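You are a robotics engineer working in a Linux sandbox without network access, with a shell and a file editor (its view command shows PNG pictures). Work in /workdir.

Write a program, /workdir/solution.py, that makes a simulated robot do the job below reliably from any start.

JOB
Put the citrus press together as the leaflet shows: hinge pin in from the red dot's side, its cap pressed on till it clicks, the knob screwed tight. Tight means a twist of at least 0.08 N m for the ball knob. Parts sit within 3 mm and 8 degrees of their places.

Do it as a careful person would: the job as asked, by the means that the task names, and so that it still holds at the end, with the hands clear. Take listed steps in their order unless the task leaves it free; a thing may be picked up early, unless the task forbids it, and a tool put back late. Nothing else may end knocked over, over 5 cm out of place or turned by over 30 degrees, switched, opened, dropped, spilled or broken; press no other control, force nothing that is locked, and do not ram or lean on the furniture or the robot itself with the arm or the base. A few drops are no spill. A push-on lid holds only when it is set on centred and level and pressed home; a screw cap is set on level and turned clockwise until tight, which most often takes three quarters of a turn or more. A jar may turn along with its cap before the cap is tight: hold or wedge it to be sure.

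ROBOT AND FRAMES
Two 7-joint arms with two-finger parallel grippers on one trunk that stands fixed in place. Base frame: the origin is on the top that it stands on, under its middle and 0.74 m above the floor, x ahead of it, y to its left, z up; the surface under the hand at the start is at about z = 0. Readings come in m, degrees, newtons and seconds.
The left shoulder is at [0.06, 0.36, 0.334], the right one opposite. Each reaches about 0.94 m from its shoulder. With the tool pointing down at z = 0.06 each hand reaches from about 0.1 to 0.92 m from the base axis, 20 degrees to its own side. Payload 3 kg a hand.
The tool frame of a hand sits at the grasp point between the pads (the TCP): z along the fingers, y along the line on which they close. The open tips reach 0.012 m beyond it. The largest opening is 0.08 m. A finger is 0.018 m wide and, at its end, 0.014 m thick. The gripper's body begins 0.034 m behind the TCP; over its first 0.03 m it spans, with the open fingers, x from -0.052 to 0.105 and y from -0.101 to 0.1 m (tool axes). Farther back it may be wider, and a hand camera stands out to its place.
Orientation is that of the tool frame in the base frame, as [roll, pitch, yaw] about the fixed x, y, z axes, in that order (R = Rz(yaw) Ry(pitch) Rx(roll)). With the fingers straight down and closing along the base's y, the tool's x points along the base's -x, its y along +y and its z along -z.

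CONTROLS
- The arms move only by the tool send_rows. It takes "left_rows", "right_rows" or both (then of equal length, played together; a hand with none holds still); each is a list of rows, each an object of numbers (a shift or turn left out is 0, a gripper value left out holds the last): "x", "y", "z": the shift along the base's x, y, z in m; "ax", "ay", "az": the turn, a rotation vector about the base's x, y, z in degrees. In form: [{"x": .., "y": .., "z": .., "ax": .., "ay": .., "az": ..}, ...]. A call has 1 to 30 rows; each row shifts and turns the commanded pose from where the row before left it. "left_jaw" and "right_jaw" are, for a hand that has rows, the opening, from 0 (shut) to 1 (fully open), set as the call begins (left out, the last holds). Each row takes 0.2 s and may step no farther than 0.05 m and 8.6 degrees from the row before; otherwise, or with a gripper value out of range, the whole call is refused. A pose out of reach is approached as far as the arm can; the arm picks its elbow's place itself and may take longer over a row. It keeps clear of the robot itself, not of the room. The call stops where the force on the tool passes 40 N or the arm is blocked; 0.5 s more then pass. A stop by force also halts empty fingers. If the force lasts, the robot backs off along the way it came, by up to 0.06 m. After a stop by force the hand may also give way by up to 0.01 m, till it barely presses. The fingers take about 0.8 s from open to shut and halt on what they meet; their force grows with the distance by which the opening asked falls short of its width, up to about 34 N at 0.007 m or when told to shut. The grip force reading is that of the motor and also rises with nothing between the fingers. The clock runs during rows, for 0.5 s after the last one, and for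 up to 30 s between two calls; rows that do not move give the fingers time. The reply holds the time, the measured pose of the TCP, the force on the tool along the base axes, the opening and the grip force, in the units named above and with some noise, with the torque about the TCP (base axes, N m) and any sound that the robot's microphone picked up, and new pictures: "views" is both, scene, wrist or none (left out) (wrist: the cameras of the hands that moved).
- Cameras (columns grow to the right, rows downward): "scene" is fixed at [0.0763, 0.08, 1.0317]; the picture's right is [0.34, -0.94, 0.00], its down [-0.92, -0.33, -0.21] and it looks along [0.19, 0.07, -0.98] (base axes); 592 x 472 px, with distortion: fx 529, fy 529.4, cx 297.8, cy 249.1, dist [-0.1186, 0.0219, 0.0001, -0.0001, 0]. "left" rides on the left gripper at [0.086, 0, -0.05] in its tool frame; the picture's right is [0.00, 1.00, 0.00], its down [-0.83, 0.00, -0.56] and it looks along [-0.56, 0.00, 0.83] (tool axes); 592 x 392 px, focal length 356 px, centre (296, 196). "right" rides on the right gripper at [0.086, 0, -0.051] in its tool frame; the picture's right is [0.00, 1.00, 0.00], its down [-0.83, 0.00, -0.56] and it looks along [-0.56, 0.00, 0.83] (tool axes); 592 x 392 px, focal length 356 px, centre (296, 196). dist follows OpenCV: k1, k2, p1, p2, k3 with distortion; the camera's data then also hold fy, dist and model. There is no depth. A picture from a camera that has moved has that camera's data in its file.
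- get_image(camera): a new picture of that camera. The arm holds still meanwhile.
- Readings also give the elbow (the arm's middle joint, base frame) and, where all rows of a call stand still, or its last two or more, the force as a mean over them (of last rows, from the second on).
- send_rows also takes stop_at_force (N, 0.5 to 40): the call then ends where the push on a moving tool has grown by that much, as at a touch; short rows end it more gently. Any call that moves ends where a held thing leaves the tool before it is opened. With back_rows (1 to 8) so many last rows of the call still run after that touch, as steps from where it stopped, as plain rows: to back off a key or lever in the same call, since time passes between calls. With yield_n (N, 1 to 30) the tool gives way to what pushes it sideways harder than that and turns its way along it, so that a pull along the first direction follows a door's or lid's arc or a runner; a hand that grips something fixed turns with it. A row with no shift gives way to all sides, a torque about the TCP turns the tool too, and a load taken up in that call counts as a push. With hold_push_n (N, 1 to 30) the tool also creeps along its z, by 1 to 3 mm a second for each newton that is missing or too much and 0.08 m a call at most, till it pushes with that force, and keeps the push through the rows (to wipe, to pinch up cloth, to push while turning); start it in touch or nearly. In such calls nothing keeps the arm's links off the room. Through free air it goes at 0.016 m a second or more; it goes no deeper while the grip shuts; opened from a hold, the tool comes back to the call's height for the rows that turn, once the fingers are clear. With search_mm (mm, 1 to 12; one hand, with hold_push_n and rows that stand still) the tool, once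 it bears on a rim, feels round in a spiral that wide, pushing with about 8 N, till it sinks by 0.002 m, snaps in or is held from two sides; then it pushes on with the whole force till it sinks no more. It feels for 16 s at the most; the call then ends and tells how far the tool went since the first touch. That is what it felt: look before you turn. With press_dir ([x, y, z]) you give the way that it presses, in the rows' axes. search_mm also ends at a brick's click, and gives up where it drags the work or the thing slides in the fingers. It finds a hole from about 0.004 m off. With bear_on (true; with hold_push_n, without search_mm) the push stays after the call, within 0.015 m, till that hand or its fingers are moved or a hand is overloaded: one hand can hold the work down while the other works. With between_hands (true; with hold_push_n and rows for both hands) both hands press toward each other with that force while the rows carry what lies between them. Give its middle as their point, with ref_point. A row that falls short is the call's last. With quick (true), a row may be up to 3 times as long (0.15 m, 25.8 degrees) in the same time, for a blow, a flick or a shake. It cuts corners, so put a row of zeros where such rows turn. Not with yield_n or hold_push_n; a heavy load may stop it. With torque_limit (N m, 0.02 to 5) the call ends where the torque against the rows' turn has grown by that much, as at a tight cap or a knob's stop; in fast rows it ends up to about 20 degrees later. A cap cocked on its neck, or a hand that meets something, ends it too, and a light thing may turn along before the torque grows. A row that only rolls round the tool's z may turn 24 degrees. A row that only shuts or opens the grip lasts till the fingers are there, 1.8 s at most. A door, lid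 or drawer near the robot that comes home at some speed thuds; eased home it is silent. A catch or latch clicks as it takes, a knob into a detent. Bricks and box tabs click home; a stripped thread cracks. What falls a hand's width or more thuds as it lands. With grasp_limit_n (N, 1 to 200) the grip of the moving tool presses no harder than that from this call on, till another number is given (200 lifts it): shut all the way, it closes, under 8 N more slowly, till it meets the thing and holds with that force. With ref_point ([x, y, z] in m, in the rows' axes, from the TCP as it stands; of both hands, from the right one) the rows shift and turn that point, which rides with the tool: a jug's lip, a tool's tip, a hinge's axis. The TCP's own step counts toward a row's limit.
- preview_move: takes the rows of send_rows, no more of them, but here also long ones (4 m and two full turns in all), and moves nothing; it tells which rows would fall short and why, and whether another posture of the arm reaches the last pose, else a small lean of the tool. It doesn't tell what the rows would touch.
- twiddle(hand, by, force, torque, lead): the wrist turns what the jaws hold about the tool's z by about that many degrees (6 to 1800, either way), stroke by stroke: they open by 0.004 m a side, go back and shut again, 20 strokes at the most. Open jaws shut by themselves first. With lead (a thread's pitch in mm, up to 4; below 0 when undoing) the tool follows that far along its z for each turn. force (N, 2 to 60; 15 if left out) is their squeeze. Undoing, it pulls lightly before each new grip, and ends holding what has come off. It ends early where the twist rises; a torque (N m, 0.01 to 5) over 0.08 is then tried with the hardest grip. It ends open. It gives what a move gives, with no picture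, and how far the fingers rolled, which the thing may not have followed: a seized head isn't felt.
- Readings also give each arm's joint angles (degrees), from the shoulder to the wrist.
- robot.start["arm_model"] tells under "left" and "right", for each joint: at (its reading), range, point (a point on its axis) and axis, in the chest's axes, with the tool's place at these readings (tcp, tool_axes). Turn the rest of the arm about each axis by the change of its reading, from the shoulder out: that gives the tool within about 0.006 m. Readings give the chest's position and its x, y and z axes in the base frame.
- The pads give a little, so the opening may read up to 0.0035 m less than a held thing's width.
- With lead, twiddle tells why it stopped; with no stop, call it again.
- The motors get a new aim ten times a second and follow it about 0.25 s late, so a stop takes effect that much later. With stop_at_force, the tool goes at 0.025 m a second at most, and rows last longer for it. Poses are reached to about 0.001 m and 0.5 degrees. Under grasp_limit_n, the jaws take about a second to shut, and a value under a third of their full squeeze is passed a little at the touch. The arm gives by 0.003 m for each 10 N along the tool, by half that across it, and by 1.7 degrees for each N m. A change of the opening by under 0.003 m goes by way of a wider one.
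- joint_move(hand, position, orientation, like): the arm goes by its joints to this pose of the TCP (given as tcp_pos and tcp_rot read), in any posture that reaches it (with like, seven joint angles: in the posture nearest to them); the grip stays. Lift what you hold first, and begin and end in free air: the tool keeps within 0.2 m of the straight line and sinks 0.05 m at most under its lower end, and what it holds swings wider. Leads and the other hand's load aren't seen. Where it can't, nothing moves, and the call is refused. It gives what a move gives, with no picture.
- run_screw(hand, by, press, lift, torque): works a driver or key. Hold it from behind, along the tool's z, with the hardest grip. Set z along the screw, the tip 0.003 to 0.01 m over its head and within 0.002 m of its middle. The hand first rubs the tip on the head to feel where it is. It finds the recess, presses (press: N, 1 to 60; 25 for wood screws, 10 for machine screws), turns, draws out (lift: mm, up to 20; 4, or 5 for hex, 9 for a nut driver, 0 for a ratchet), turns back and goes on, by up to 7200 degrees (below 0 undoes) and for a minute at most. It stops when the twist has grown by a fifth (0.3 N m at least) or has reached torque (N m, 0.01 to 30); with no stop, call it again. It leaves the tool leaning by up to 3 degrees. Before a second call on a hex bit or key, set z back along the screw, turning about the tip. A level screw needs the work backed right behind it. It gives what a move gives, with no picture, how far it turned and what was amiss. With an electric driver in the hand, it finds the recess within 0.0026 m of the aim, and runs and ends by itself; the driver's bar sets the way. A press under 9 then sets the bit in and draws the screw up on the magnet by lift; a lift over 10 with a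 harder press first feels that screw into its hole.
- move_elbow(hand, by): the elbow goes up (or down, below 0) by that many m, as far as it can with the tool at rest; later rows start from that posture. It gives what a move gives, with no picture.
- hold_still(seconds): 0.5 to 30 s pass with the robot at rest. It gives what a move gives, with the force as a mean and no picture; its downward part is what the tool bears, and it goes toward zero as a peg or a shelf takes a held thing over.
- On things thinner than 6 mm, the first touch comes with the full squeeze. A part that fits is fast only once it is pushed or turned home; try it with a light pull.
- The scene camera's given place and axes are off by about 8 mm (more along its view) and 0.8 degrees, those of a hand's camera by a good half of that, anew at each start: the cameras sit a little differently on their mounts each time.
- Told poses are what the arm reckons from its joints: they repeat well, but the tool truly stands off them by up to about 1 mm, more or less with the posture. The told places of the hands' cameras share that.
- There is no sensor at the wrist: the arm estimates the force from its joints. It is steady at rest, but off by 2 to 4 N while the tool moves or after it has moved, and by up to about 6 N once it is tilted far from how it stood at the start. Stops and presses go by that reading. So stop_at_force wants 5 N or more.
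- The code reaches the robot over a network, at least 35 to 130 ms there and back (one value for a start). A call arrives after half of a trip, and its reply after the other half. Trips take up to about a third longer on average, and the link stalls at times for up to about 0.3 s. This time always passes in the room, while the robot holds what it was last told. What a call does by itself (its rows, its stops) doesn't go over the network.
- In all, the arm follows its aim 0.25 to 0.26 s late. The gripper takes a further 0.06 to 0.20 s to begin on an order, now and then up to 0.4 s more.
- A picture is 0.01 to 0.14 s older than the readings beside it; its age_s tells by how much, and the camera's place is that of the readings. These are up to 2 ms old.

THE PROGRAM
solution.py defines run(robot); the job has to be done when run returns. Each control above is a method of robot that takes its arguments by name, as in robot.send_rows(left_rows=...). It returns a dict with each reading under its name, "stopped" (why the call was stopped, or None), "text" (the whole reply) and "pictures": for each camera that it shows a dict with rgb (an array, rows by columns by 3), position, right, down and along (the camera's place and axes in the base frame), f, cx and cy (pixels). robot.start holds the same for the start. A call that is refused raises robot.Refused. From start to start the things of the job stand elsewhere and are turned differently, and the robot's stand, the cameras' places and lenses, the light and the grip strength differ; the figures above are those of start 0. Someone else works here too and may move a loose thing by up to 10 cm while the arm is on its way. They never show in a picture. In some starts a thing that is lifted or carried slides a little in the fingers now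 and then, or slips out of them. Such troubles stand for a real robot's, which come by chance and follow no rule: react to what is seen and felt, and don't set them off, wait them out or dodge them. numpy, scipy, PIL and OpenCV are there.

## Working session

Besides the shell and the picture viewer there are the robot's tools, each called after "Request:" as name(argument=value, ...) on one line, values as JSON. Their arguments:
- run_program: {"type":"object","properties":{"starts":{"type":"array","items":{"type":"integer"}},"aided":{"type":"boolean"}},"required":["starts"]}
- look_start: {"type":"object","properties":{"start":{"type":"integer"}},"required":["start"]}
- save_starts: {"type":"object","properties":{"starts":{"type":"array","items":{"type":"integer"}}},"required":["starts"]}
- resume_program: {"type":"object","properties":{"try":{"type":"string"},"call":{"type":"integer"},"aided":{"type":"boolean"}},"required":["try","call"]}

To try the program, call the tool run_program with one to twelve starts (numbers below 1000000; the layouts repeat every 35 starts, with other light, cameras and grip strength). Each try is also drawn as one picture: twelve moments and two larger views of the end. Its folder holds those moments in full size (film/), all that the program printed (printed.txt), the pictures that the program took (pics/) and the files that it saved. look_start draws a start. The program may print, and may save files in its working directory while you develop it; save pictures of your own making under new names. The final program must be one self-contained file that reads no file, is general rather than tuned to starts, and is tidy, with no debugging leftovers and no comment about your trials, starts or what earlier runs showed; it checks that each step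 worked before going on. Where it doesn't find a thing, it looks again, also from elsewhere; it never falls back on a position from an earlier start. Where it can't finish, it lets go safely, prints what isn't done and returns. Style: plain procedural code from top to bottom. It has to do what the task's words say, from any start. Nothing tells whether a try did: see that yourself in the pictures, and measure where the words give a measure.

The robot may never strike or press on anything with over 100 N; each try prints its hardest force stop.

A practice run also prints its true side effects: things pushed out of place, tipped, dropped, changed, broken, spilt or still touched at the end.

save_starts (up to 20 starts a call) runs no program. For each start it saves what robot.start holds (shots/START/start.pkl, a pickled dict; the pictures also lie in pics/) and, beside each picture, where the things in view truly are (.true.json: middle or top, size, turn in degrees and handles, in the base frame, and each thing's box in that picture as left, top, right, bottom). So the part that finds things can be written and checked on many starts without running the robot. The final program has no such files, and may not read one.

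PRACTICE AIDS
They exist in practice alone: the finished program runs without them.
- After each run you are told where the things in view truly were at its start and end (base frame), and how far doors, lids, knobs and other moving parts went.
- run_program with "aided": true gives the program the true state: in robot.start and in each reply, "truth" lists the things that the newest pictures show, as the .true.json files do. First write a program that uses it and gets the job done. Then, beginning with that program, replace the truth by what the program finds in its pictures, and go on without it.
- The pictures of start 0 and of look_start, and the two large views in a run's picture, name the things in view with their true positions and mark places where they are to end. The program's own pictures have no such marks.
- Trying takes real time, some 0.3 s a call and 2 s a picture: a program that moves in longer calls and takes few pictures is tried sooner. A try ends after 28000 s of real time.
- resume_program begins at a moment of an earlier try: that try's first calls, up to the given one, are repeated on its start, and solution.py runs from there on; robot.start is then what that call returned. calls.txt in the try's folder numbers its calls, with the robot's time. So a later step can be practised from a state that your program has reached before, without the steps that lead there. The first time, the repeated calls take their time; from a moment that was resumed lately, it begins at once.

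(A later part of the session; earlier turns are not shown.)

```bash
cd /workdir/dev && cat src/e_grasps.py src/f_move.py
```

```text
# ---------------------------------------------------------------- how each part is taken and put

CAMERA = pose((86, 0, -50.3), np.column_stack([(0, 1, 0), (-0.827, 0, -0.562), (-0.562, 0, 0.827)]))
CAMERA[:3, :3] = Rotation.from_matrix(CAMERA[:3, :3]).as_matrix()
ROUND = ("cup", "reamer", "knob")
AXIS = {"cup": 2, "reamer": 2, "knob": 2, "pin": 0, "cap": 0}
MIDDLE = {"stand": (0, 0, 70), "cup": (0, 0, 35), "funnel": (10, 0, 22), "reamer": (0, 0, 10), "lever": (0, 0, 45),
          "pin": (0, 0, 0), "cap": (0, 0, 0), "knob": (0, 0, 15)}
# The width that the fingers take hold of, and their opening before and after.
WIDTH = {"cup": 55, "funnel": 14, "reamer": 39, "lever": 15.6, "pin": 16, "cap": 15.6, "knob": 27}
OPENING = {"cup": 74, "funnel": 34, "reamer": 58, "lever": 36, "pin": 30, "cap": 30, "knob": 46}
# The way by which a part leaves its place, in the stand's frame, and how far it goes till it is free.
WAY_OUT = {"cup": (0, 0, 6), "funnel": (0, 0, 19), "reamer": (0, 0, 13), "lever": (0, 0, 17.5),
           "pin": (42, 0, 0), "cap": (-9, 0, 0), "knob": (0, 0, 13)}
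# The knob is let go on its thread, the reamer just inside the funnel's rim, where the fingers still have room.
LET_GO = {"knob": 7, "reamer": 7.5}
# How each part is set down on the table, and by how much it may be turned about its y axis after a fall.
LYING = dict(dict.fromkeys(MIDDLE, shift()), pin=shift(z=6) @ spin(y=-6.9), cap=shift(z=7.9))
TUMBLED = {"cup": (88, 180), "funnel": (180,), "reamer": (133,), "lever": (126, -126), "pin": (90,), "cap": (90, -90),
           "knob": (75, 105, 135, 180)}
# Holds for a part in any pose: middle, line on which the fingers close (none: any across its axis), width.
HOLDS = {"cup": [((0, 0, 36), None, 54)],
         "funnel": [((54, 0, 26.5), (0, 1, 0), 14), ((0, 0, 25), None, 76)],
         "reamer": [((0, 0, 11), None, 39), ((0, 0, 1.4), None, 69)],
         "lever": [*[((0, y, 47), (1, 0, 0), 15.6) for y in (-8, -30, -55, 48, 70)], ((0, DOME_Y, 7), (0, 1, 0), 58)],
         "pin": [((21, 0, 0), None, 16), ((-2, 0, 0), None, 6), ((0, 0, 0), (1, 0, 0), 54)],
         "cap": [((0, 0, 0), None, 15.6), ((0, 0, 0), (1, 0, 0), 14)],
         "knob": [((0, 0, 15.9), None, 27)]}
# Holds on the stand's column: x, z, heading, tilt, opening, cost.
COLUMN_HOLDS = [(0, 137, 90, 0, 60, 0), (0, 137, 270, 0, 60, 0), (0, 134, 0, 0, 60, 1), (0, 134, 180, 0, 60, 1),
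                (0, 110, 270, 60, 60, 2), (0, 105, 270, 45, 60, 2), (14, 131, 180, 60, 35, 0),
                (14, 131, 180, 75, 35, 1), (-14, 131, 0, 60, 35, 0), (-14, 131, 0, 75, 35, 1)]
# The cost under which a way is as good as any.
EASY = 6


def bottom(name, T):
    return apply(T, MESH[name]["points"])[:, 2].min()


def lean(name, T):
    """By how many degrees a part is turned out of the way in which it is set down."""
    return abs(np.ptp(np.degrees(np.arccos(np.clip([P[2, AXIS.get(name, 2)] for P in (T, LYING[name])], -1, 1)))))


def on_rest(name):
    return name in ("pin", "cap") and name not in job["mounted"] + list(job["fallen"]) and job["at"][name][2, 3] > 15


def on_stand(name):
    return name in job["mounted"] or name in job["at"] and name != job["held"] and bottom(name, job["at"][name]) > 45


def lies_well(name):
    T = job["at"][name]
    return on_rest(name) or lean(name, T) < 7 and (bottom(name, T) < 2.5 or on_stand(name))


def lose(name, T):
    """Notes that a part is somewhere near a pose, and may lie any way round."""
    job["at"].pop(name, None)
    job["fallen"][name] = T[:2, 3]


def sag(tilt):
    """How much deeper the round corner of a tilted finger reaches than the tip of an upright one."""
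    return 8.5 * np.cos(np.radians(tilt)) + 5.5 * np.sin(np.radians(abs(tilt))) - 8.5


def grasps(name, to_mount=True):
    """Tool poses in the part's frame, with what each is worth less than the best."""
    if name == "cup" and to_mount:
        return [(tool((-9, 0, 34), 0, 60), 0), (tool((-8, 0, 36), 0, 66), 0.3)]
    if name == "knob" and to_mount:
        return [(tool((0, 0, 18)), 0)]
    if name == "cap" and not to_mount and on_rest(name):
        return [(spin(x=roll) @ tool((0, 0, 8.8 + 0.085 * tilt + 0.16 * abs(roll)), heading, tilt),
                 abs(roll) / 6 + tilt / 15) for roll in (0, -7, 7, -14, 14) for tilt in (0, 25) for heading in (0, 180)]
    found = []
    for tilt in (0, 15, 30, 45) if name in ROUND and to_mount else (0, 15, 30, 45, -15, -30):
        reach = 9 + 0.115 * abs(tilt)
        where = {"cup": (0, 0, 52), "funnel": (42 + reach, 0, 29), "reamer": (0, 0, 17.5), "lever": (0, 48, 48.5),
                 "pin": (16 + reach, 0, 5.2), "cap": (5 - reach, 0, 5.2), "knob": (0, 0, 18)}[name]
        heading = {"funnel": 180, "lever": 90, "pin": 180}.get(name, 0)
        cost = abs(tilt - 15 * (name in ("lever", "pin"))) / (15 if name == "cap" else 40) + (tilt < 0)
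        found.append((raised(tool(where, heading, tilt), sag(tilt)), cost))
        if name not in ROUND and not to_mount:
            found.append((raised(tool(where, heading + 180, -tilt), sag(tilt)), cost + 0.5))
    if name == "cup":
        found += grasps(name)
    return [(G, cost) for G, cost in found if clearance((G @ CAMERA)[None, :3, 3], HULL[name])[0] > 37]


def raised(T, by):
    return shift(z=by) @ T


def looking_at(T, point, distance, lowest):
    """A tool pose turned like T whose camera has the point in the middle, with the whole hand above `lowest`."""
    T, camera = pose(axes=T[:3, :3]), pose(axes=T[:3, :3]) @ CAMERA
    T[:3, 3] = point - camera[:3, 3] - distance * camera[:3, 2]
    return raised(T, max(0, lowest - apply(T, hand_points(0))[:, 2].min()))


def ways_to_take(name, T, grasp):
    """Paths to a part that stands on the table: a look, a pose over it and the grasp."""
    turns, options = [(np.eye(4), 0)], []
    if name in ROUND:
        turns = [(spin(z=turn), 0) for turn in range(0, 360, 15)]
    elif name == "pin" and on_rest(name):
        turns += [(spin(x=roll), 0.5) for roll in (-14, 14)]
    for turn, cost in turns:
        G = T @ turn @ grasp
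        look = looking_at(G, apply(T, MIDDLE[name]), 210 if name == "lever" else 160, 80)
        options.append(dict(cost=cost, turn=turn, path=[look, raised(G, 55), G]))
    return options


def way_to_set_down(name, goal, grasp, cost=0):
    G = goal @ grasp
    return dict(cost=cost, goal=goal, path=[raised(G, 110), raised(G, 55), G],
                load=apply(inv(grasp), cloud(HULL[name])))


def ways_to_set_down(name, spots, grasp):
    turns = range(0, 360, 15) if name in ROUND else [0]
    return [way_to_set_down(name, spot @ spin(z=turn), grasp) for spot in spots for turn in turns]


def over_table(G, width):
    """By how much a tool pose has to be raised for the hand to clear the table."""
    return max(0, 0.3 - apply(G, finger_points(width))[:, 2].min(), 5 - apply(G, GRIPPER)[:, 2].min())


def lays(name, grasp):
    """Poses in which a part that is held askew can be let go over the origin. A small lean rights itself."""
    found = []
    for tilt in range(-45, 66, 5):
        T = tool((0, 0, 0), 0, tilt) @ inv(grasp)
        T = shift(*-apply(T, MIDDLE[name])[:2], -bottom(name, T)) @ T
        fall = over_table(T @ grasp, 40)
        if fall < 14:
            found.append((lean(name, T) / 5 + 12 * (lean(name, T) > 28) + fall / 4 + abs(tilt) / 60, raised(T, fall)))
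    return sorted(found, key=lambda each: each[0])[:5]


def ways_to_mount(name, grasp):
    """Paths that bring a held part to its place. `way` and `goal` are the part's poses in the stand's frame."""
    S, options = job["at"]["stand"], []
    out = np.array(WAY_OUT[name], float)
    if name == "cup":
        turns = [(spin(z=90 + side), entry) for side in range(-90, 91, 10) for entry in (-20, 0, 20)
                 if abs(side + entry) <= 90]
    elif name in ROUND:
        turns = [(spin(z=turn), 0) for turn in range(0, 360, 15)]
    elif name in ("pin", "cap"):
        turns = [(spin(x=roll), roll / 2) for roll in range(-90, 91, 15)]
    else:
        turns = [(np.eye(4), 0)]
    for turn, slant in turns:
        goal = PLACE[name] @ turn
        if name == "cup":
            back = (goal @ spin(z=slant))[:3, 0]
            lean = goal @ shift(-26.5) @ spin(y=-6) @ shift(26.5) @ inv(goal)
            way = [shift(*-70 * back + (0, 0, 75)) @ lean, shift(*-70 * back + out) @ lean, shift(*out) @ lean,
                   shift(z=1)]
        elif name in ("pin", "cap"):
            outside = out + np.sign(out) * 12
            way = [shift(*outside + 55 * turn[:3, 2]), shift(*outside), shift(*np.sign(out) * 3)]
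        else:
            way = [shift(z=max(55, 185 - goal[2, 3])), shift(*out), shift(z=LET_GO.get(name, 0.7))]
        way = [step @ goal for step in way]
        path = [S @ step @ grasp for step in way]
        if name in ("pin", "cap", "knob"):
            path.insert(0, looking_at(path[-1], apply(S @ goal, (0, 0, -15)), 190, 100))
        else:
            path.insert(0, S @ shift(0, -75 * (name == "funnel"), 100 if name == "cup" else 20) @ way[0] @ grasp)
        if name == "knob":
            path += [path[-1] @ spin(z=-angle) for angle in (30, 60, 90)]
        options.append(dict(cost=abs(slant) / 50, goal=goal, way=way, path=path,
                            load=apply(inv(grasp), cloud(HULL[name]))))
    return options


def ways_to_push():
    """Paths by which shut fingers come to push on the head of the pin."""
    head, options = job["at"]["stand"] @ PLACE["pin"] @ shift(27), []
    for roll in range(-90, 91, 30):
        for heading, tilt in [(0, -20), (0, -45), (0, -70), (0, -87), (180, 45), (180, 70), (180, 87)]:
            G = head @ spin(x=roll) @ tool((0, 0, 0), heading, tilt)
            push = -head[:3, 0] @ G[:3, :3]
            G = G @ shift(*-4.3 * push - (4.4 * np.sign(round(push[0], 3)), 0, 7.9))
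            path = [shift(*30 * head[:3, 0]) @ G @ shift(z=-55), shift(*14 * head[:3, 0]) @ G, G]
            options.append(dict(cost=abs(roll) / 200, path=path))
    return options


def choose_pair(hand, puts, bound):
    """The cheapest way to put the cap on while the other hand pushes on the pin."""
    pushes, best = ways_to_push(), None
    puts = filter(None, [choose(hand, [put], WIDTH["cap"], ["cap"], bound) for put in puts])
    for put in sorted(puts, key=lambda put: put["cost"]):
        push = choose(OTHER[hand], pushes, 0, ["cap", "pin"], bound - put["cost"], put["last_joints"])
        if push:
            bound = put["cost"] + push["cost"]
            best = dict(put, cost=bound)
    return best


def choose_put(hand, name, puts, mounts, bound=np.inf):
    if name == "cap" and mounts:
        return choose_pair(hand, puts, bound)
    return choose(hand, puts, WIDTH[name] + 8, [name] + ["funnel"] * (name == "reamer" and mounts), bound)


def plan_transfer(name, sources, spots=None):
    """The best hand and grasp to take a part at one of the sources and to mount it, or to set it on a spot."""
    best, bound = None, np.inf
    for grasp, cost in grasps(name, not spots):
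        takes = [dict(way, source=T) for T in sources for way in ways_to_take(name, T, grasp)]
        puts = ways_to_set_down(name, spots, grasp) if spots else ways_to_mount(name, grasp)
        for hand in SIDE:
            take = choose(hand, takes, OPENING[name], [name], bound - cost)
            if not take:
                continue
            for put in puts:
                put["before"] = take["last_joints"]
            put = choose_put(hand, name, puts, not spots, bound - cost - take["cost"])
            if put:
                bound = cost + take["cost"] + put["cost"]
                best = dict(name=name, hand=hand, grasp=grasp, width=WIDTH[name], opening=OPENING[name], take=take,
                            put=put, cost=bound, mounts=not spots)
    return best


def free_spots(name):
    """Lists of poses in which a part could be set down on bare table, the best places first."""
    grid = np.stack(np.meshgrid(np.arange(75, 500, 15), np.arange(-360, 740, 15), [10]), -1).reshape(-1, 3)
    inside = np.minimum(grid[:, 1] - job["table"][0], job["table"][1] - grid[:, 1])
    solids = obstacles([name])[1:] + arm_foot("left") + arm_foot("right")
    room = np.minimum(clearance(grid, solids, 130), inside - 20) - abs(cloud(HULL[name])[:, :2]).max()
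    worth = np.where(room > 12, room - 0.15 * np.linalg.norm(grid - job["at"][name][:3, 3], axis=1), -999)
    while worth.max() > -999:
        spot = grid[worth.argmax()]
        worth[np.linalg.norm(grid - spot, axis=1) < 75] = -999
        yield [flat(*spot[:2], yaw) @ LYING[name] for yaw in range(0, 1 if name in ROUND else 360, 30)]


def plan_detour(name):
    """A way to set a part down elsewhere, so that it can be mounted from there. The cost is that of the mounting."""
    best = None
    for tries, poses in enumerate(free_spots(name)):
        if tries > (2 if best else 9):
            break
        for _ in range(3):
            second = plan_transfer(name, poses)
            if not second or best and second["cost"] > best["cost"] - 0.5:
                break
            first = plan_transfer(name, [job["at"][name]], [second["take"]["source"]])
            if first:
                best = dict(first, cost=second["cost"])
                break
            poses = [T for T in poses if T is not second["take"]["source"]]
    return best


def least_cost(name, mounts, bound):
    """What it costs to take a part up or to mount it with any hand and grasp, as far as that lies under the bound."""
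    for grasp, cost in grasps(name, mounts):
        ways = ways_to_mount(name, grasp) if mounts else ways_to_take(name, job["at"][name], grasp)
        for hand in SIDE:
            if mounts:
                way = choose_put(hand, name, ways, True, bound - cost)
            else:
                way = choose(hand, ways, OPENING[name], [name], bound - cost)
            bound = cost + way["cost"] if way else bound
            if bound < EASY:
                return bound
    return bound


def difficulty(names, bound):
    worst = 0
    for name in names:
        for mounts in (False, True):
            worst = max(worst, least_cost(name, mounts, bound)) if worst < bound else bound
    return worst


def move_stand(T):
    """What is on the stand goes along with it."""
    step = upright(T) @ inv(upright(job["at"]["stand"]))
    job["at"].update({name: step @ job["at"][name] for name in job["at"] if on_stand(name)})


def stand_places():
    """Poses to which the stand has a free way over the table: roomy ones before both arms first."""
    S = job["at"]["stand"]
    body = np.vstack([apply(inv(S) @ job["at"][name], cloud(HULL[name], 18)) for name in job["mounted"]])
    solids = obstacles(job["mounted"])[1:] + arm_foot("left") + arm_foot("right")
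    steps = np.array([(x, y, turn) for x in range(-150, 151, 30) for y in range(-210, 211, 30)
                      for turn in range(-90, 91, 30) if job["table"][0] + 110 < S[1, 3] + y < job["table"][1] - 110])
    goals = [shift(x, y) @ S @ spin(z=turn) for x, y, turn in steps]
    room = clearance(np.stack([apply(T, body) for T in goals]), solids, 50).min(1)
    off_middle = np.linalg.norm(S[:2, 3] + steps[:, :2] - (340, 90), axis=1)
    worth = np.where(room > 14, room - 0.2 * off_middle - 0.08 * np.linalg.norm(steps, axis=1), -999)
    least = min(14, room_along([S], body, solids) - 2)
    while worth.max() > -999:
        i = worth.argmax()
        worth[i] = -999
        if room_along([between(S, goals[i], share / 8) for share in range(9)], body, solids) > least:
            worth[np.linalg.norm((steps - steps[i]) * (1, 1, 1.7), axis=1) < 65] = -999
            yield goals[i]


def way_to_slide(goal):
    """The best hand and grasp to take the stand by its column and to slide it to a pose."""
    S, options = job["at"]["stand"], []
    for x, z, heading, tilt, opening, cost in COLUMN_HOLDS:
        grasp = tool((x, HINGE_Y, z), heading, tilt)
        G = S @ grasp
        approach = [looking_at(G, apply(S, MIDDLE["stand"]), 230, 200), G @ shift(z=-55), G]
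        slide = [between(S, goal, share / 4) @ grasp for share in range(1, 5)] + [goal @ grasp @ shift(z=-55)]
        cost += hand_cost(dict(path=approach), opening, [])
        cost += hand_cost(dict(path=slide), opening, job["mounted"]) if cost < np.inf else 0
        options.append(dict(cost=cost, hand_cost=0, path=approach + slide, grasp=grasp, goal=goal, opening=opening))
    ways = filter(None, [choose(hand, options, 60, job["mounted"], 14) for hand in SIDE])
    return min(ways, key=lambda way: way["cost"], default=None)


def plan_slide(names):
    """A way to slide the stand to where the named parts are easier to mount, if it is hard where it stands."""
    S, best, bound = job["at"]["stand"], None, difficulty(names, 20) - 2.5
    ways = filter(None, map(way_to_slide, stand_places()))
    for _ in range(16):
        way = next(ways, None) if bound > EASY else None
        if not way:
            break
        move_stand(way["goal"])
        cost = difficulty(names, bound)
        move_stand(S)
        if cost < bound:
            best, bound = way, cost - 1
    return best


def plan_clearing(name):
    """A way to slide the stand away from a part that it hems in."""
    def distance(T):
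        return np.linalg.norm((T - job["at"][name])[:2, 3])

    near = distance(job["at"]["stand"])
    for way in map(way_to_slide, [T for T in stand_places() if near < 300 and distance(T) > near + 50]):
        if way:
            return way
    raise Trouble("the hands find no room to take the %s" % name)


def closing_lines(name, T, line):
    """The level or nearly level lines on which the fingers can close on a part."""
    if line:
        lines = [T[:3, :3] @ line, -T[:3, :3] @ line]
    else:
        axis = T[:3, AXIS.get(name, 2)]
        level_line = np.cross(axis + (1e-3, 0, 0), (0, 0, 1))
        about = np.array([0, 0, 1]) if name == "knob" else axis
        lines = [apply(spin(*turn * about), level_line / np.linalg.norm(level_line)) for turn in range(0, 360, 15)]
    return [each for each in lines if abs(each[2]) < 0.6]


def ways_to_rescue(name, middle, line, width):
    """Paths to take a part by a hold. Each costs the more, the less upright the part can then be set down."""
    T, options = job["at"][name], []
    middle, own, points = apply(T, middle), placed(T, HULL[name]), hand_points(width + 8)
    for x, y, z in closing_lines(name, T, line):
        frame = pose(middle) @ spin(z=np.degrees(np.arctan2(x, -y))) @ spin(x=-np.degrees(np.arcsin(z)))
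        for tilt, depth in [(tilt, depth) for tilt in (-42, -30, 0, 15, 30, 45, 60, 70) for depth in (3, 8)]:
            G = frame @ tool((0, 0, 0), 0, tilt) @ shift(z=-depth)
            G = raised(G, over_table(G, width + 20))
            across, _, along = apply(inv(G), middle)
            if abs(across) < 6.5 and along < 11 and room_along([raised(G, 55), G], points, own) > 0:
                laying = min([cost for cost, _ in lays(name, inv(T) @ G)], default=np.inf)
                cost = laying + 6 * abs(z) + along / 8 + abs(tilt) / 60 + job["chance"].uniform(0, 2 * job["misses"])
                options.append(dict(cost=cost, turn=np.eye(4), path=[raised(G, 55) @ shift(z=-20), raised(G, 55), G]))
    return options


def plan_rescue(name):
    """The best hand and grasp to pick up a part that has tumbled or is hemmed in."""
    best, bound = None, np.inf
    for middle, line, width in HOLDS[name]:
        options, opening = ways_to_rescue(name, middle, line, width), min(width + 16, 80)
        for hand in SIDE:
            take = choose(hand, options, opening, [name], bound)
            if take:
                bound = take["cost"]
                best = dict(name=name, hand=hand, grasp=inv(job["at"][name]) @ take["path"][2], width=width,
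                            opening=opening, take=take, put=None, cost=bound, mounts=False)
    return best


def plan_next(name):
    """The next transfer on the way to mounting a part."""
    if job["misses"] > 2 or not lies_well(name):
        return plan_rescue(name)
    direct = None if name == "cap" and on_rest(name) else plan_transfer(name, [job["at"][name]])
    if direct and (direct["cost"] < 10 or name in job["set down"]):
        return direct
    detour = plan_detour(name)
    if direct and (not detour or detour["cost"] > direct["cost"] - 3):
        return direct
    return detour or plan_rescue(name)


def plan_put(name, mounts):
    """A new way for a part that is in the fingers already: to its place if it can, or else to a free spot."""
    hand, grasp = job["holder"], inv(job["in_hand"])
    best = choose_put(hand, name, ways_to_mount(name, grasp), True) if mounts else None
    if best:
        return dict(name=name, hand=hand, put=best, mounts=True)
    for tries, spots in enumerate(free_spots(name)):
        if best and tries > 2:
            break
        ways = [way_to_set_down(name, flat(*spots[0][:2, 3], heading) @ T, grasp, cost + job["chance"].uniform(0, 2))
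                for cost, T in lays(name, grasp) for heading in range(0, 360, 30)]
        best = choose(hand, ways, gap(hand) + 13, [name], best["cost"] - 1 if best else np.inf) or best
    if not best:
        raise Trouble("there is no place to put the %s" % name)
    return dict(name=name, hand=hand, put=dict(best, unsure=True), mounts=False)

# ---------------------------------------------------------------- moving

STILL = np.zeros((1, 6))


def call(control, **arguments):
    try:
        job["read"] = getattr(job["robot"], control)(**arguments)
    except job["robot"].Refused as refusal:
        raise Trouble("%s was refused: %s" % (control, refusal))
    job["heard"] += str(job["read"].get("heard") or "")
    return job["read"]


def reading(hand, name):
    return np.array(job["read"][hand + "_" + name], float)


def tcp(hand):
    axes = Rotation.from_euler("xyz", reading(hand, "tcp_rot"), degrees=True).as_matrix()
    return pose(1000 * reading(hand, "tcp_pos"), axes)


def gap(hand):
    return 1000 * reading(hand, "finger_gap")


def rows_along(poses, step=25):
    """Rows through the poses, rounded so that the rounding does not add up."""
    marks = [np.zeros(6)]
    for A, B in zip(poses, poses[1:]):
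        leg, (length, angle) = np.concatenate(difference(A, B)), apart(A, B)
        count = int(max(length / step, angle / 7)) + 1
        marks += [marks[-1] + leg * (i + 1) / count for i in range(count)]
    return np.diff(np.round(marks, 1), axis=0)


def expect(hand, T):
    """Notes where the hand was sent. The arm scatters round its aim, so a reading corrects that only in part."""
    length, angle = apart(T, tcp(hand))
    job["sent"][hand] = between(T, tcp(hand), 0.3) if length < 1.6 and angle < 1 else tcp(hand)


def named(rows):
    return [dict(zip(("x", "y", "z", "ax", "ay", "az"), row.tolist())) for row in rows / [1e3, 1e3, 1e3, 1, 1, 1]]


def send(hand, rows, **options):
    """Plays rows and tells whether they ran to their end."""
    for first in range(0, len(rows), 30):
        part, T = rows[first:first + 30], job["sent"][hand]
        call("send_rows", **{hand + "_rows": named(part)}, **options)
        for row in part:
            T = pose(T[:3, 3] + row[:3], spin(*row[3:])[:3, :3] @ T[:3, :3])
        if job["read"]["stopped"]:
            job["sent"] = {each: tcp(each) for each in SIDE}
            return False
        if part.any():
            expect(hand, T)
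    return True


def shift_both(steps):
    """Shifts the aims of both hands at once. Under load the hands fall short of them."""
    call("send_rows", **{hand + "_rows": named(np.tile([*step / 2, 0, 0, 0], (2, 1))) for hand, step in steps.items()})
    for hand, step in steps.items():
        job["sent"][hand] = tcp(hand) if job["read"]["stopped"] else shift(*step) @ job["sent"][hand]


def leave_trail(hand, poses):
    """Keeps the way by which a hand came out of free air, less any loops."""
    trail = job["trail"][hand]
    for T in poses:
        again = [i for i, old in enumerate(trail) if max(apart(old, T)) < 3]
        trail[again[0] if again else len(trail):] = [T]


def move(hand, *poses, step=25):
    if not send(hand, rows_along([job["sent"][hand], *poses], step)):
        raise Trouble("the %s hand was stopped: %s" % (hand, job["read"]["stopped"]))
    if "short by" in job["read"]["text"] and apart(tcp(hand), poses[-1])[0] > 3 or apart(tcp(hand), poses[-1])[0] > 9:
        job["shunned"][hand].append(reading(hand, "joint angles"))
        raise Trouble("the %s hand fell short" % hand)
    leave_trail(hand, poses)


def feel(hand, T, force=10, step=4):
    """Moves slowly, and slower still at the end, till something pushes back. Tells whether it got there."""
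    start = job["sent"][hand]
    near = between(T, start, 3 / max(apart(start, T)[0], 3))
    arrived = send(hand, np.vstack([rows_along([start, near], step), rows_along([near, T], 0.8)]), stop_at_force=force)
    if arrived:
        leave_trail(hand, [T])
    return arrived


def hop(hand, T, joints):
    orientation = Rotation.from_matrix(T[:3, :3]).as_euler("xyz", degrees=True)
    call("joint_move", hand=hand, position=(T[:3, 3] / 1000).tolist(), orientation=orientation.tolist(),
         like=joints.tolist())
    expect(hand, T)
    if job["read"]["stopped"]:
        raise Trouble("the %s arm was stopped: %s" % (hand, job["read"]["stopped"]))


def glide(hand, T, joints):
    """Goes where a hop would, but by rows, which carry a load more gently. A hop mends the posture if need be."""
    poses = tool_poses(hand, np.linspace(reading(hand, "joint angles"), joints, 4))[1:-1]
    if not send(hand, rows_along([job["sent"][hand], *poses, T], 28)):
        raise Trouble("the %s hand was stopped: %s" % (hand, job["read"]["stopped"]))
    if abs(reading(hand, "joint angles") - joints).max() > 9 or apart(tcp(hand), T)[0] > 3:
        hop(hand, T, joints)


def back_out(hand):
    """Takes the hand back the way it came: by rows, or else by the joints."""
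    trail = job["trail"][hand]
    if trail and max(apart(trail[0], tcp(hand))) > 3:
        try:
            move(hand, *trail[::-1], step=15)
        except Trouble:
            if job["read"]["stopped"]:
                raise
            del trail[int(np.argmin([apart(T, tcp(hand))[0] for T in trail])) + 1:]
            while trail:
                hop(hand, trail.pop(), reading(hand, "joint angles"))


def jaws(hand, opening, force=200):
    send(hand, np.repeat(STILL, 2, 0), grasp_limit_n=force, **{hand + "_jaw": float(np.clip(opening / 80, 0, 1))})


def in_hops(way, share):
    """Cuts a way into hops so short that the arm does not look for a way of its own."""
    for a, b in zip(way, way[1:]):
        yield from np.linspace(a, b, int(abs((b - a) / [50, 35, 50, 40, 70, 60, 150]).max() / share) + 2)[1:]


def swing(hand, T, posture):
    """Takes the arm by its joints to a tool pose in a given posture. A posture that fails is shunned from then on."""
    points, step, share = hand_points(gap(hand))[::2], hop, 1
    if job["holder"] == hand:
        step, share = glide, 0.6
        points = np.vstack([points, apply(job["in_hand"], cloud(HULL[job["held"]], 12))])
    solids = obstacles([job["held"]]) + arm_hull(OTHER[hand], reading(OTHER[hand], "joint angles"))
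    joints, job["trail"][hand] = posture, []
    try:
        for joints in in_hops(route(hand, reading(hand, "joint angles"), posture, points, solids), share):
            step(hand, T if np.allclose(joints, posture) else tool_poses(hand, joints)[0], joints)
    except Trouble:
        job["shunned"][hand].append(joints)
        raise
    job["trail"][hand] = [T]


def parked(hand):
    return abs(reading(hand, "joint angles") - PARK[hand]).max() < 7


def park(hand):
    if not parked(hand):
        back_out(hand)
        swing(hand, tool_poses(hand, PARK[hand])[0], PARK[hand])


def set_out(hand, way):
    park(OTHER[hand])
    swing(hand, way["path"][0], way["joints"])


def visit(hand, poses):
    """Takes the hand to whichever of the poses suits the arm best, and tells whether there was one."""
    way = choose(hand, [dict(cost=cost, path=[T]) for T, cost in poses], 80, [job["held"]])
    if way:
        set_out(hand, way)
    return way is not None
```

```bash
cd /workdir/dev && cat src/h_see.py; cat fake.py
```

```text
# ---------------------------------------------------------------- measuring where things are

# How far a thing may lie from where it is thought to be: x, y, z and the turns about them, in its own frame.
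ON_TABLE = (5, 5, 0, 0, 0, 6)
PLAY = {"cup": (2, 2, 0, 0, 0, 0), "funnel": (0.7, 0.7, 0.2, 0.3, 0.3, 3), "reamer": (0.8, 0.8, 0.2, 0.3, 0.3, 0),
        "lever": (1.5, 4, 0.3, 0.4, 0.4, 1), "pin": (3, 0.1, 0.1, 0, 0.3, 0.3), "cap": (3, 0.2, 0.2, 0, 1, 1),
        "knob": (2.5, 1, 3, 1, 1, 0)}
HINGED = (1.5, 0.3, 0.1, 0.1, 0.4, 1)
ASKEW = (8, 8, 8, 12, 12, 12)
STAND_NEAR = (0.6, 0.6, 0, 0, 0, 0.3)
IN_FINGERS = (0.4, 0.06, 0.4, 0.15, 0.8, 0.2)
SLIDE = (5, 0.2, 5, 0.5, 15, 0.7)
ARM_ERROR = (0.7, 0.7, 0.7, 0.1, 0.1, 0.1)
CAMERA_ERROR = (3, 3, 3, 0.5, 0.5, 0.5)


def furnish(view, slack="slack"):
    """Puts the fingers and all known things into a view."""
    eye = ["lens", job["eye"][view["hand"]]]
    room, stand, things = eye + [slack, inv(view["tool"])], job["at"].get("stand"), []
    for side in (0, 180):
        things += [(name, eye + [spin(z=side) @ shift(y=view["gap"] / 2)]) for name in ("finger", "pad")]
    for name, T in job["at"].items():
        if name == job["held"]:
            if view["hand"] == job["holder"]:
                things.append((name, eye + [name, job["in_hand"]]))
        elif name in job["mounted"][1:]:
            place = inv(upright(stand)) @ stand @ PLACE[name]
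            things.append((name, room + [upright(stand), "stand", place, name]))
        else:
            things.append((name, room + [upright(T), name, inv(upright(T)) @ T]))
    view["things"] = things
    return view


def adopt(view, state, names):
    """Takes over the fitted poses of the named things; what is mounted goes along with the stand."""
    for name, chain in view["things"]:
        if name in names or "stand" in names and name in job["mounted"]:
            T = inv(job["eye"][view["hand"]]) @ resolve(chain, state)[0]
            if name == job["held"]:
                job["in_hand"] = T
            job["at"][name] = view["tool"] @ T


def about_z(angles):
    return [(0, 0, angle) for angle in angles]


def locate(view, name, reach=14):
    """Measures a thing that stands near its known place, and tells how well it showed."""
    furnish(view)
    turns = about_z([0] if name in ROUND else [-6, -3, 0, 3, 6])
    state = sweep([view], name, name, (reach, reach, 0), turns, 1.0)
    spread = {name: np.array(ON_TABLE) * 3, "slack": ARM_ERROR}
    state, seen = fit([view], [name], spread, 3, state)
    if seen[name] > 0.3:
        adopt(view, state, [name])
    return seen[name]


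def check_grip(view):
    """Measures how the held part sits in the fingers. A large slide is believed only if it fits clearly better."""
    name = job["held"]
    state, seen = fit([furnish(view)], [name], {name: IN_FINGERS})
    swept = sweep([view], name, name, (8, 0, 8), [(0, turn, 0) for turn in range(-24, 25, 3)], 0.7)
    for start, reach in ((state, 7), (swept, 3)):
        slid, seen_slid = fit([view], [name], {name: SLIDE}, reach, start)
        if seen_slid[name] > seen[name] + 0.07 and seen_slid["points"] > seen["points"] + 5:
            state, seen = slid, seen_slid
    adopt(view, state, [name])
    return seen[name]


def furnish_all(views):
    """Furnishes views, and gives how far the arm may have been off at each."""
    for i, view in enumerate(views):
        furnish(view, "slack %d" % i)
    return {"slack %d" % i: ARM_ERROR for i in range(len(views))}


def check_stand(*views, near=False):
    """Measures the stand and what is on it. From near by, too little of it shows to change much."""
    names = job["mounted"]
    if not near:
        job["at"]["stand"] = upright(job["at"]["stand"])
    spread = dict(furnish_all(views), stand=STAND_NEAR if near else ON_TABLE)
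    spread.update({name: HINGED if name == "lever" and "pin" in names else PLAY[name] for name in names[1:]})
    state, seen = fit(views, names, spread, 7)
    if not near and seen["stand"] < 0.6:
        start = sweep(views[-1:], "stand", "stand", (12, 12, 0), about_z(np.arange(-6, 7, 1.5)), 1)
        moved, seen_moved = fit(views, names, spread, state=start)
        if seen_moved["stand"] > seen["stand"] + 0.08:
            state, seen = moved, seen_moved
    adopt(views[-1], state, names)
    return seen


def look_from(side, tilt, point, distance, lowest, hands):
    """A picture of a point with the camera toward one side, by the first of the hands that gets there."""
    poses = [(looking_at(tool((0, 0, 0), side + turn, tilt + more), point, distance, lowest), np.hypot(turn, more) / 25)
             for turn in (-40, -20, 0, 20, 40) for more in (-30, -15, 0, 15, 30)]
    for hand in hands:
        if visit(hand, poses):
            return [look(hand)]
    return []


def look_at_stand(side, hands, tilt=15):
    return look_from(side, tilt, apply(job["at"]["stand"], MIDDLE["stand"]), 250, 200, hands)


def seat(name):
    """The frame in which a part's place is reckoned: the stand's, but the knob follows the play of the lever."""
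    return job["at"]["lever"] @ inv(PLACE["lever"]) if name == "knob" else job["at"]["stand"]


def in_place(name):
    """What counts for the lever is that its eye is in line with the holes in the cheeks."""
    point = shift(0, EYE_Y, EYE_Z) if name == "lever" else shift()
    step, turn = difference(PLACE[name] @ point, inv(seat(name)) @ job["at"][name] @ point)
    return np.linalg.norm(step) < 3 and np.linalg.norm(turn) < 6 and (name != "lever" or abs(step[1]) < 1.5)


def find_askew(views, name):
    """Measures a part that lies on the stand somewhere near its place, and tells whether there is one."""
    spread = dict(furnish_all(views), stand=STAND_NEAR)
    turns = [(a, b, c) for a in range(-16, 17, 4 if name == "lever" else 8) for b in range(-16, 17, 8)
             for c in (range(-24, 25, 12) if name == "funnel" else (0,))]
    swept = sweep(views[-3:], name, name, (10, 10, 10), turns, 2, np.array([0, 0, 6, 0, 0, 0]))
    tries = [(PLAY[name], {name: (0, y, 0, 0, 0, 0)}) for y in (0, -4.5, 4.5)] + [(ASKEW, None), (ASKEW, swept)]
    state, seen = None, {name: -1}
    for play, start in tries:
        other, seen_other = fit(views, ["stand", name], spread | {name: play}, 5, start)
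        if seen_other[name] > seen[name] + 0.025:
            state, seen = other, seen_other
    adopt(views[-1], state, ["stand"])
    return seen[name] > 0.5


def inspect(name, first_views=()):
    """Looks at the stand from several sides till a part shows in its place. The lever always takes two views.

    If it does not show, it counts as not mounted, and its pose is kept only if it lies askew on the stand.
    """
    job["mounted"] += [name] * (name not in job["mounted"])
    job["at"][name], views = seat(name) @ PLACE[name], []
    across = [(yaw_of(job["at"]["stand"]) + turn, -10) for turn in (0, 180)] * (name == "lever")
    for side, tilt in [(None, 0), *across, (180, 15), (90, 15), (270, 15), (0, 15)]:
        for view in first_views if side is None else look_at_stand(side, sorted(SIDE, key=parked), tilt):
            seen = check_stand(view)
            if seen["stand"] < 0.35:
                raise Trouble("the stand is not where it was")
            views.append(view)
            if name != "lever" and seen[name] > 0.48 and in_place(name):
                return True
        if name == "lever" and len(views) > 1:
            break
    askew = views and name in ("funnel", "reamer", "lever") and find_askew(views, name)
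    if not (askew and in_place(name)):
        job["mounted"].remove(name)
    if not askew:
        del job["at"][name]
    return name in job["mounted"]


def calibrate(hand):
    """Finds how the camera truly sits on the hand: roughly from the pads, then from several sides of the stand."""
    views = [view for side in (90, 180, 270) for view in look_at_stand(side, [hand])]
    if not views:
        return
    furnish_all(views)
    starts = [sweep(views, "pad", "lens", (13, 13, 0), about_z([0]), 0.4, np.array([0, 0, z, 0, 0, 0]))
              for z in range(-18, 19, 4)]
    state, _ = max([fit(views, ["pad"], {"lens": CAMERA_ERROR}, 5, start) for start in starts], key=edges_seen)
    job["eye"][hand] = nudge(state["lens"]) @ job["eye"][hand]
    spread = dict(furnish_all(views), lens=CAMERA_ERROR, stand=np.array(ON_TABLE) * 3)
    start = sweep(views, "stand", "stand", (24, 24, 0), about_z(range(-10, 11, 2)), 1.2)
    state, seen = max([fit(views, ["stand", "pad"], spread, reach, start) for reach in (4, 8)], key=edges_seen)
    if seen["stand"] < 0.45:
        raise Trouble("the stand is not where it was")
    job["eye"][hand] = nudge(state["lens"]) @ job["eye"][hand]
    move_stand(job["at"]["stand"] @ nudge(state["stand"]))
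"""Kinematic stand-in for the robot: exercises planning and routing without vision."""
import sys,time,pickle,sol,offline,layouts
from sol import *
class Refused(Exception): pass
class Fake:
    Refused=Refused
    def __init__(s):
        s.J={'left':np.array([-9.7,-14,-0.4,131.8,-0.3,62.3,-9.9]),'right':np.array([36.7,1.9,4.6,111.9,-0.2,66.1,41.4])}
        s.T={h:tool_poses(h,s.J[h])[0] for h in SIDE};s.gap={h:80 for h in SIDE};s.hops=0;s.start=s.reply();s.odd=[]
    def reply(s,**k):
        r=dict(t=0,stopped=None,text='',heard='snap')
        for h in SIDE:
            r[h+'_tcp_pos']=s.T[h][:3,3]/1e3;r[h+'_tcp_rot']=Rotation.from_matrix(s.T[h][:3,:3]).as_euler('xyz',degrees=True)
            r[h+'_joint angles']=s.J[h];r[h+'_finger_gap']=s.gap[h]/1e3;r[h+'_ft_force']=np.zeros(3)
        return r|k
    def joint_move(s,hand,position,orientation,like):
        s.J[hand]=np.array(like);s.T[hand]=pose(np.array(position)*1e3,Rotation.from_euler('xyz',orientation,degrees=True).as_matrix());s.hops+=1
        return s.reply()
    def send_rows(s,**k):
        for h in SIDE:
            moved=False
            for r in k.get(h+'_rows',[]):
                v=np.array(list(r.values()));T=s.T[h];s.T[h]=pose(T[:3,3]+v[:3]*1e3,spin(*v[3:])[:3,:3]@T[:3,:3])
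                if v.any():
                    o=postures(h,s.T[h])
                    if len(o):
                        n=o[((o-s.J[h])**2).sum(1).argmin()]
                        if abs(n-s.J[h]).max()>30: s.odd.append('jump')
                        s.J[h]=n
                    else: s.odd.append('reach')
            if h+'_jaw' in k: s.gap[h]=max(k[h+'_jaw']*80,STATE['width'])
        return s.reply()
    def hold_still(s,seconds): return s.reply()
    def twiddle(s,**k): return s.reply(stopped='torque')
STATE={'width':0};OUT=[]
def patch(name,before):
    f=getattr(sol,name)
    def g(*a): before(*a);return f(*a)
    setattr(sol,name,g)
def tag(p): return '%s%d'%(p['hand'][0],offline.tilt_of(p['grasp']))
patch('fetch',lambda p:(STATE.update(width=p['width']-1),OUT.append('%s:%s/%.0f'%(p['name'][:3] if p['mounts'] else p['name'][:3].upper(),tag(p),p['cost']))))
patch('slide_stand',lambda w:(STATE.update(width=33),OUT.append('SLIDE%s%s'%(tag(w),np.round([*(w['goal']-job['at']['stand'])[:2,3],difference(job['at']['stand'],w['goal'])[1][2]]).astype(int).tolist()))))
sol.look=lambda hand:dict(hand=hand);sol.locate=lambda *a:1;sol.check_grip=lambda v:1
class Ones(dict):
    def __missing__(s,k): return 1
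sol.check_stand=lambda *a,**k:Ones();sol.press_together=lambda *a:job.update(heard='snap') or True
def survey(parts=(),views=()):
    for n in ['stand']+list(parts)[:1]: look_down(np.clip(job['at'][n][0,3]+40,150,440),job['at'][n][1,3])
sol.survey=survey
def hunt(name):
    job['at'][name]=LAST[0]
sol.hunt=hunt;LAST=[0];patch('lose',lambda n,T:LAST.__setitem__(0,upright(T)@LYING[n]))
_confirm=sol.confirm
def confirm(name,*a):
    if name in job['fallen']: raise Trouble('x')
    return _confirm(name,*a)
sol.confirm=confirm
def go(start,jiggle=0):
    def explore():
        keep=dict(job);offline.setup(start);truth=dict(job);job.clear();job.update(keep)
        job.update(at={},boards=[],clutter=[box(100,800,-900,900,0,280)])
        n=sum(len(look_down(*spot)) for spot in LOOKOUTS)
        job.update({k:truth[k] for k in('at','boards','table')});job['clutter']=[box(100,800,-900,900,0,135)]
        if jiggle:
            rng=np.random.default_rng(jiggle*100+start)
            for _ in range(200):
                name=rng.choice(['stand','stand','cup','funnel','reamer','lever','knob']);a=rng.uniform(0,7);T=shift(*rng.uniform(50,100)*np.array([np.cos(a),np.sin(a)]))@job['at'][name]
                c=job['clutter'];job['clutter']=[];ok=T[0,3]>60 and clearance(apply(T,cloud(HULL[name])),obstacles([name])[1:]+arm_foot('left')).min()>12;job['clutter']=c
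                if ok: job['at'][name]=T;OUT.append('(%s>%d,%d)'%(name,T[0,3],T[1,3]));break
        cal=[sum(len(look_at_stand(side,[h])) for side in(90,180,270)) for h in sorted(SIDE,key=parked)]
        if n<5 or min(cal)<3: OUT.append('views %d %s'%(n,cal))
        job['clutter']=[];return True
    def say(t):
        if 'together' in t: return
        OUT.append('['+t.replace('Trying again, since ','')+']')
        pickle.dump({k:v for k,v in job.items() if k!='robot'},open('st_%d_%d.pkl'%(start,jiggle),'wb'))
        if OUT.count(OUT[-1])>1 and 'room' in t or OUT.count(OUT[-1])>3: raise KeyboardInterrupt
    sol.explore=explore;sol.print=say
    OUT.clear();r=Fake();t0=time.process_time()
    try: sol.run(r)
    except KeyboardInterrupt: pass
    print('%2d'%start,*OUT,'hops',r.hops,*set(r.odd),'%.0fs'%(time.process_time()-t0),flush=True)
if __name__=='__main__':
    for a in sys.argv[1:]: go(*map(int,a.split(':')))
```

```bash
cd /workdir/dev && sed -i "s/^sol.survey=survey/sol.survey=survey;sol.find_askew=lambda *a:True/" fake.py && (timeout 560 python3 fake.py 0 7 11 1 3 5 8 9 10 > /tmp/f1.txt 2>&1 & timeout 560 python3 fake.py 6 2 4 12 14 15 16 17 18 > /tmp/f2.txt 2>&1; wait); cat /tmp/f1.txt /tmp/f2.txt | cut -c1-260 | tail -60
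```

```text
 0 SLIDEr0[-60, 30, -60] cup:l60/7 fun:r0/7 rea:r0/1 lev:l30/4 pin:l15/4 CAP:r0/6 cap:r15/6 kno:l0/1 hops 139 jump 42s
 7 CUP:r45/7 cup:l60/7 fun:r0/8 rea:r30/2 SLIDEr0[-60, 0, 30] lev:r0/3 pin:l0/4 CAP:l0/7 cap:l15/7 kno:r0/6 hops 159 jump 36s
11 CUP:r45/6 cup:l60/6 fun:l15/8 rea:r30/2 lev:r15/2 pin:r15/7 CAP:l0/8 cap:r30/8 kno:l0/2 hops 144 jump 41s
 1 CUP:r45/6 cup:l60/6 FUN:l15/5 fun:r0/5 rea:r0/2 lev:r30/7 pin:l0/4 CAP:r0/7 cap:l15/7 KNO:r30/1 kno:r0/1 hops 180 jump 54s
 3 CUP:l45/6 cup:l60/6 fun:l15/7 rea:r15/2 LEV:l-15/2 lev:r15/2 pin:l45/9 CAP:r0/7 cap:r30/7 kno:r0/2 hops 168 jump 59s
 5 SLIDEr0[30, -90, 60] CUP:r-30/8 cup:l60/8 fun:l30/2 rea:r15/2 SLIDEr0[120, 90, -60] lev:r45/3 pin:r0/8 CAP:l0/10 cap:r30/10 kno:l0/2 hops 211 jump 90s
 8 CUP:r-30/7 cup:l60/7 fun:r0/4 rea:r0/2 lev:r0/2 pin:l0/4 CAP:l0/6 cap:l15/6 kno:r0/2 hops 173 jump 52s
 9 cup:l60/6 fun:l15/6 rea:r0/1 SLIDEr0[-120, -60, 60] lev:r15/3 pin:l45/6 CAP:l0/6 cap:l0/6 kno:l0/3 hops 141 jump 41s
10 cup:l60/9 fun:r0/8 rea:r0/2 lev:l15/4 SLIDEr0[0, 0, -60] pin:l15/4 CAP:l0/5 cap:l15/5 kno:r0/1 hops 160 jump 43s
 6 CUP:r45/6 cup:l60/6 FUN:l0/11 fun:r0/11 rea:r0/2 lev:r0/3 pin:l15/4 CAP:l0/6 cap:l15/6 kno:r0/5 hops 153 jump 49s
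 2 SLIDEl60[0, 120, 30] cup:l60/7 fun:l30/5 rea:l0/4 SLIDEl0[-30, 0, -90] lev:l0/7 pin:r15/8 CAP:r0/8 cap:l15/8 KNO:l45/8 kno:l0/8 hops 171 jump 111s
 4 views 5 [3, 2] cup:l60/7 fun:l45/3 rea:r45/9 SLIDEl0[-30, 30, -60] lev:l45/4 pin:l0/5 CAP:r0/7 cap:l15/7 kno:l0/12 hops 119 jump 85s
12 cup:l60/6 fun:r15/6 rea:r15/2 SLIDEr0[90, 30, 90] lev:r0/2 pin:l0/4 CAP:l0/6 cap:r15/6 [no free way for the left arm.] [no free way for the left arm.] cap:r15/6 [no free way for the left arm.] [no free way for the left arm.] hops 134 jump 244s
14 CUP:r45/6 cup:l60/6 SLIDEr0[0, -30, 60] fun:r0/5 rea:r0/1 lev:r0/2 pin:l15/4 CAP:l0/6 cap:l0/6 kno:l0/2 hops 157 jump 34s
```

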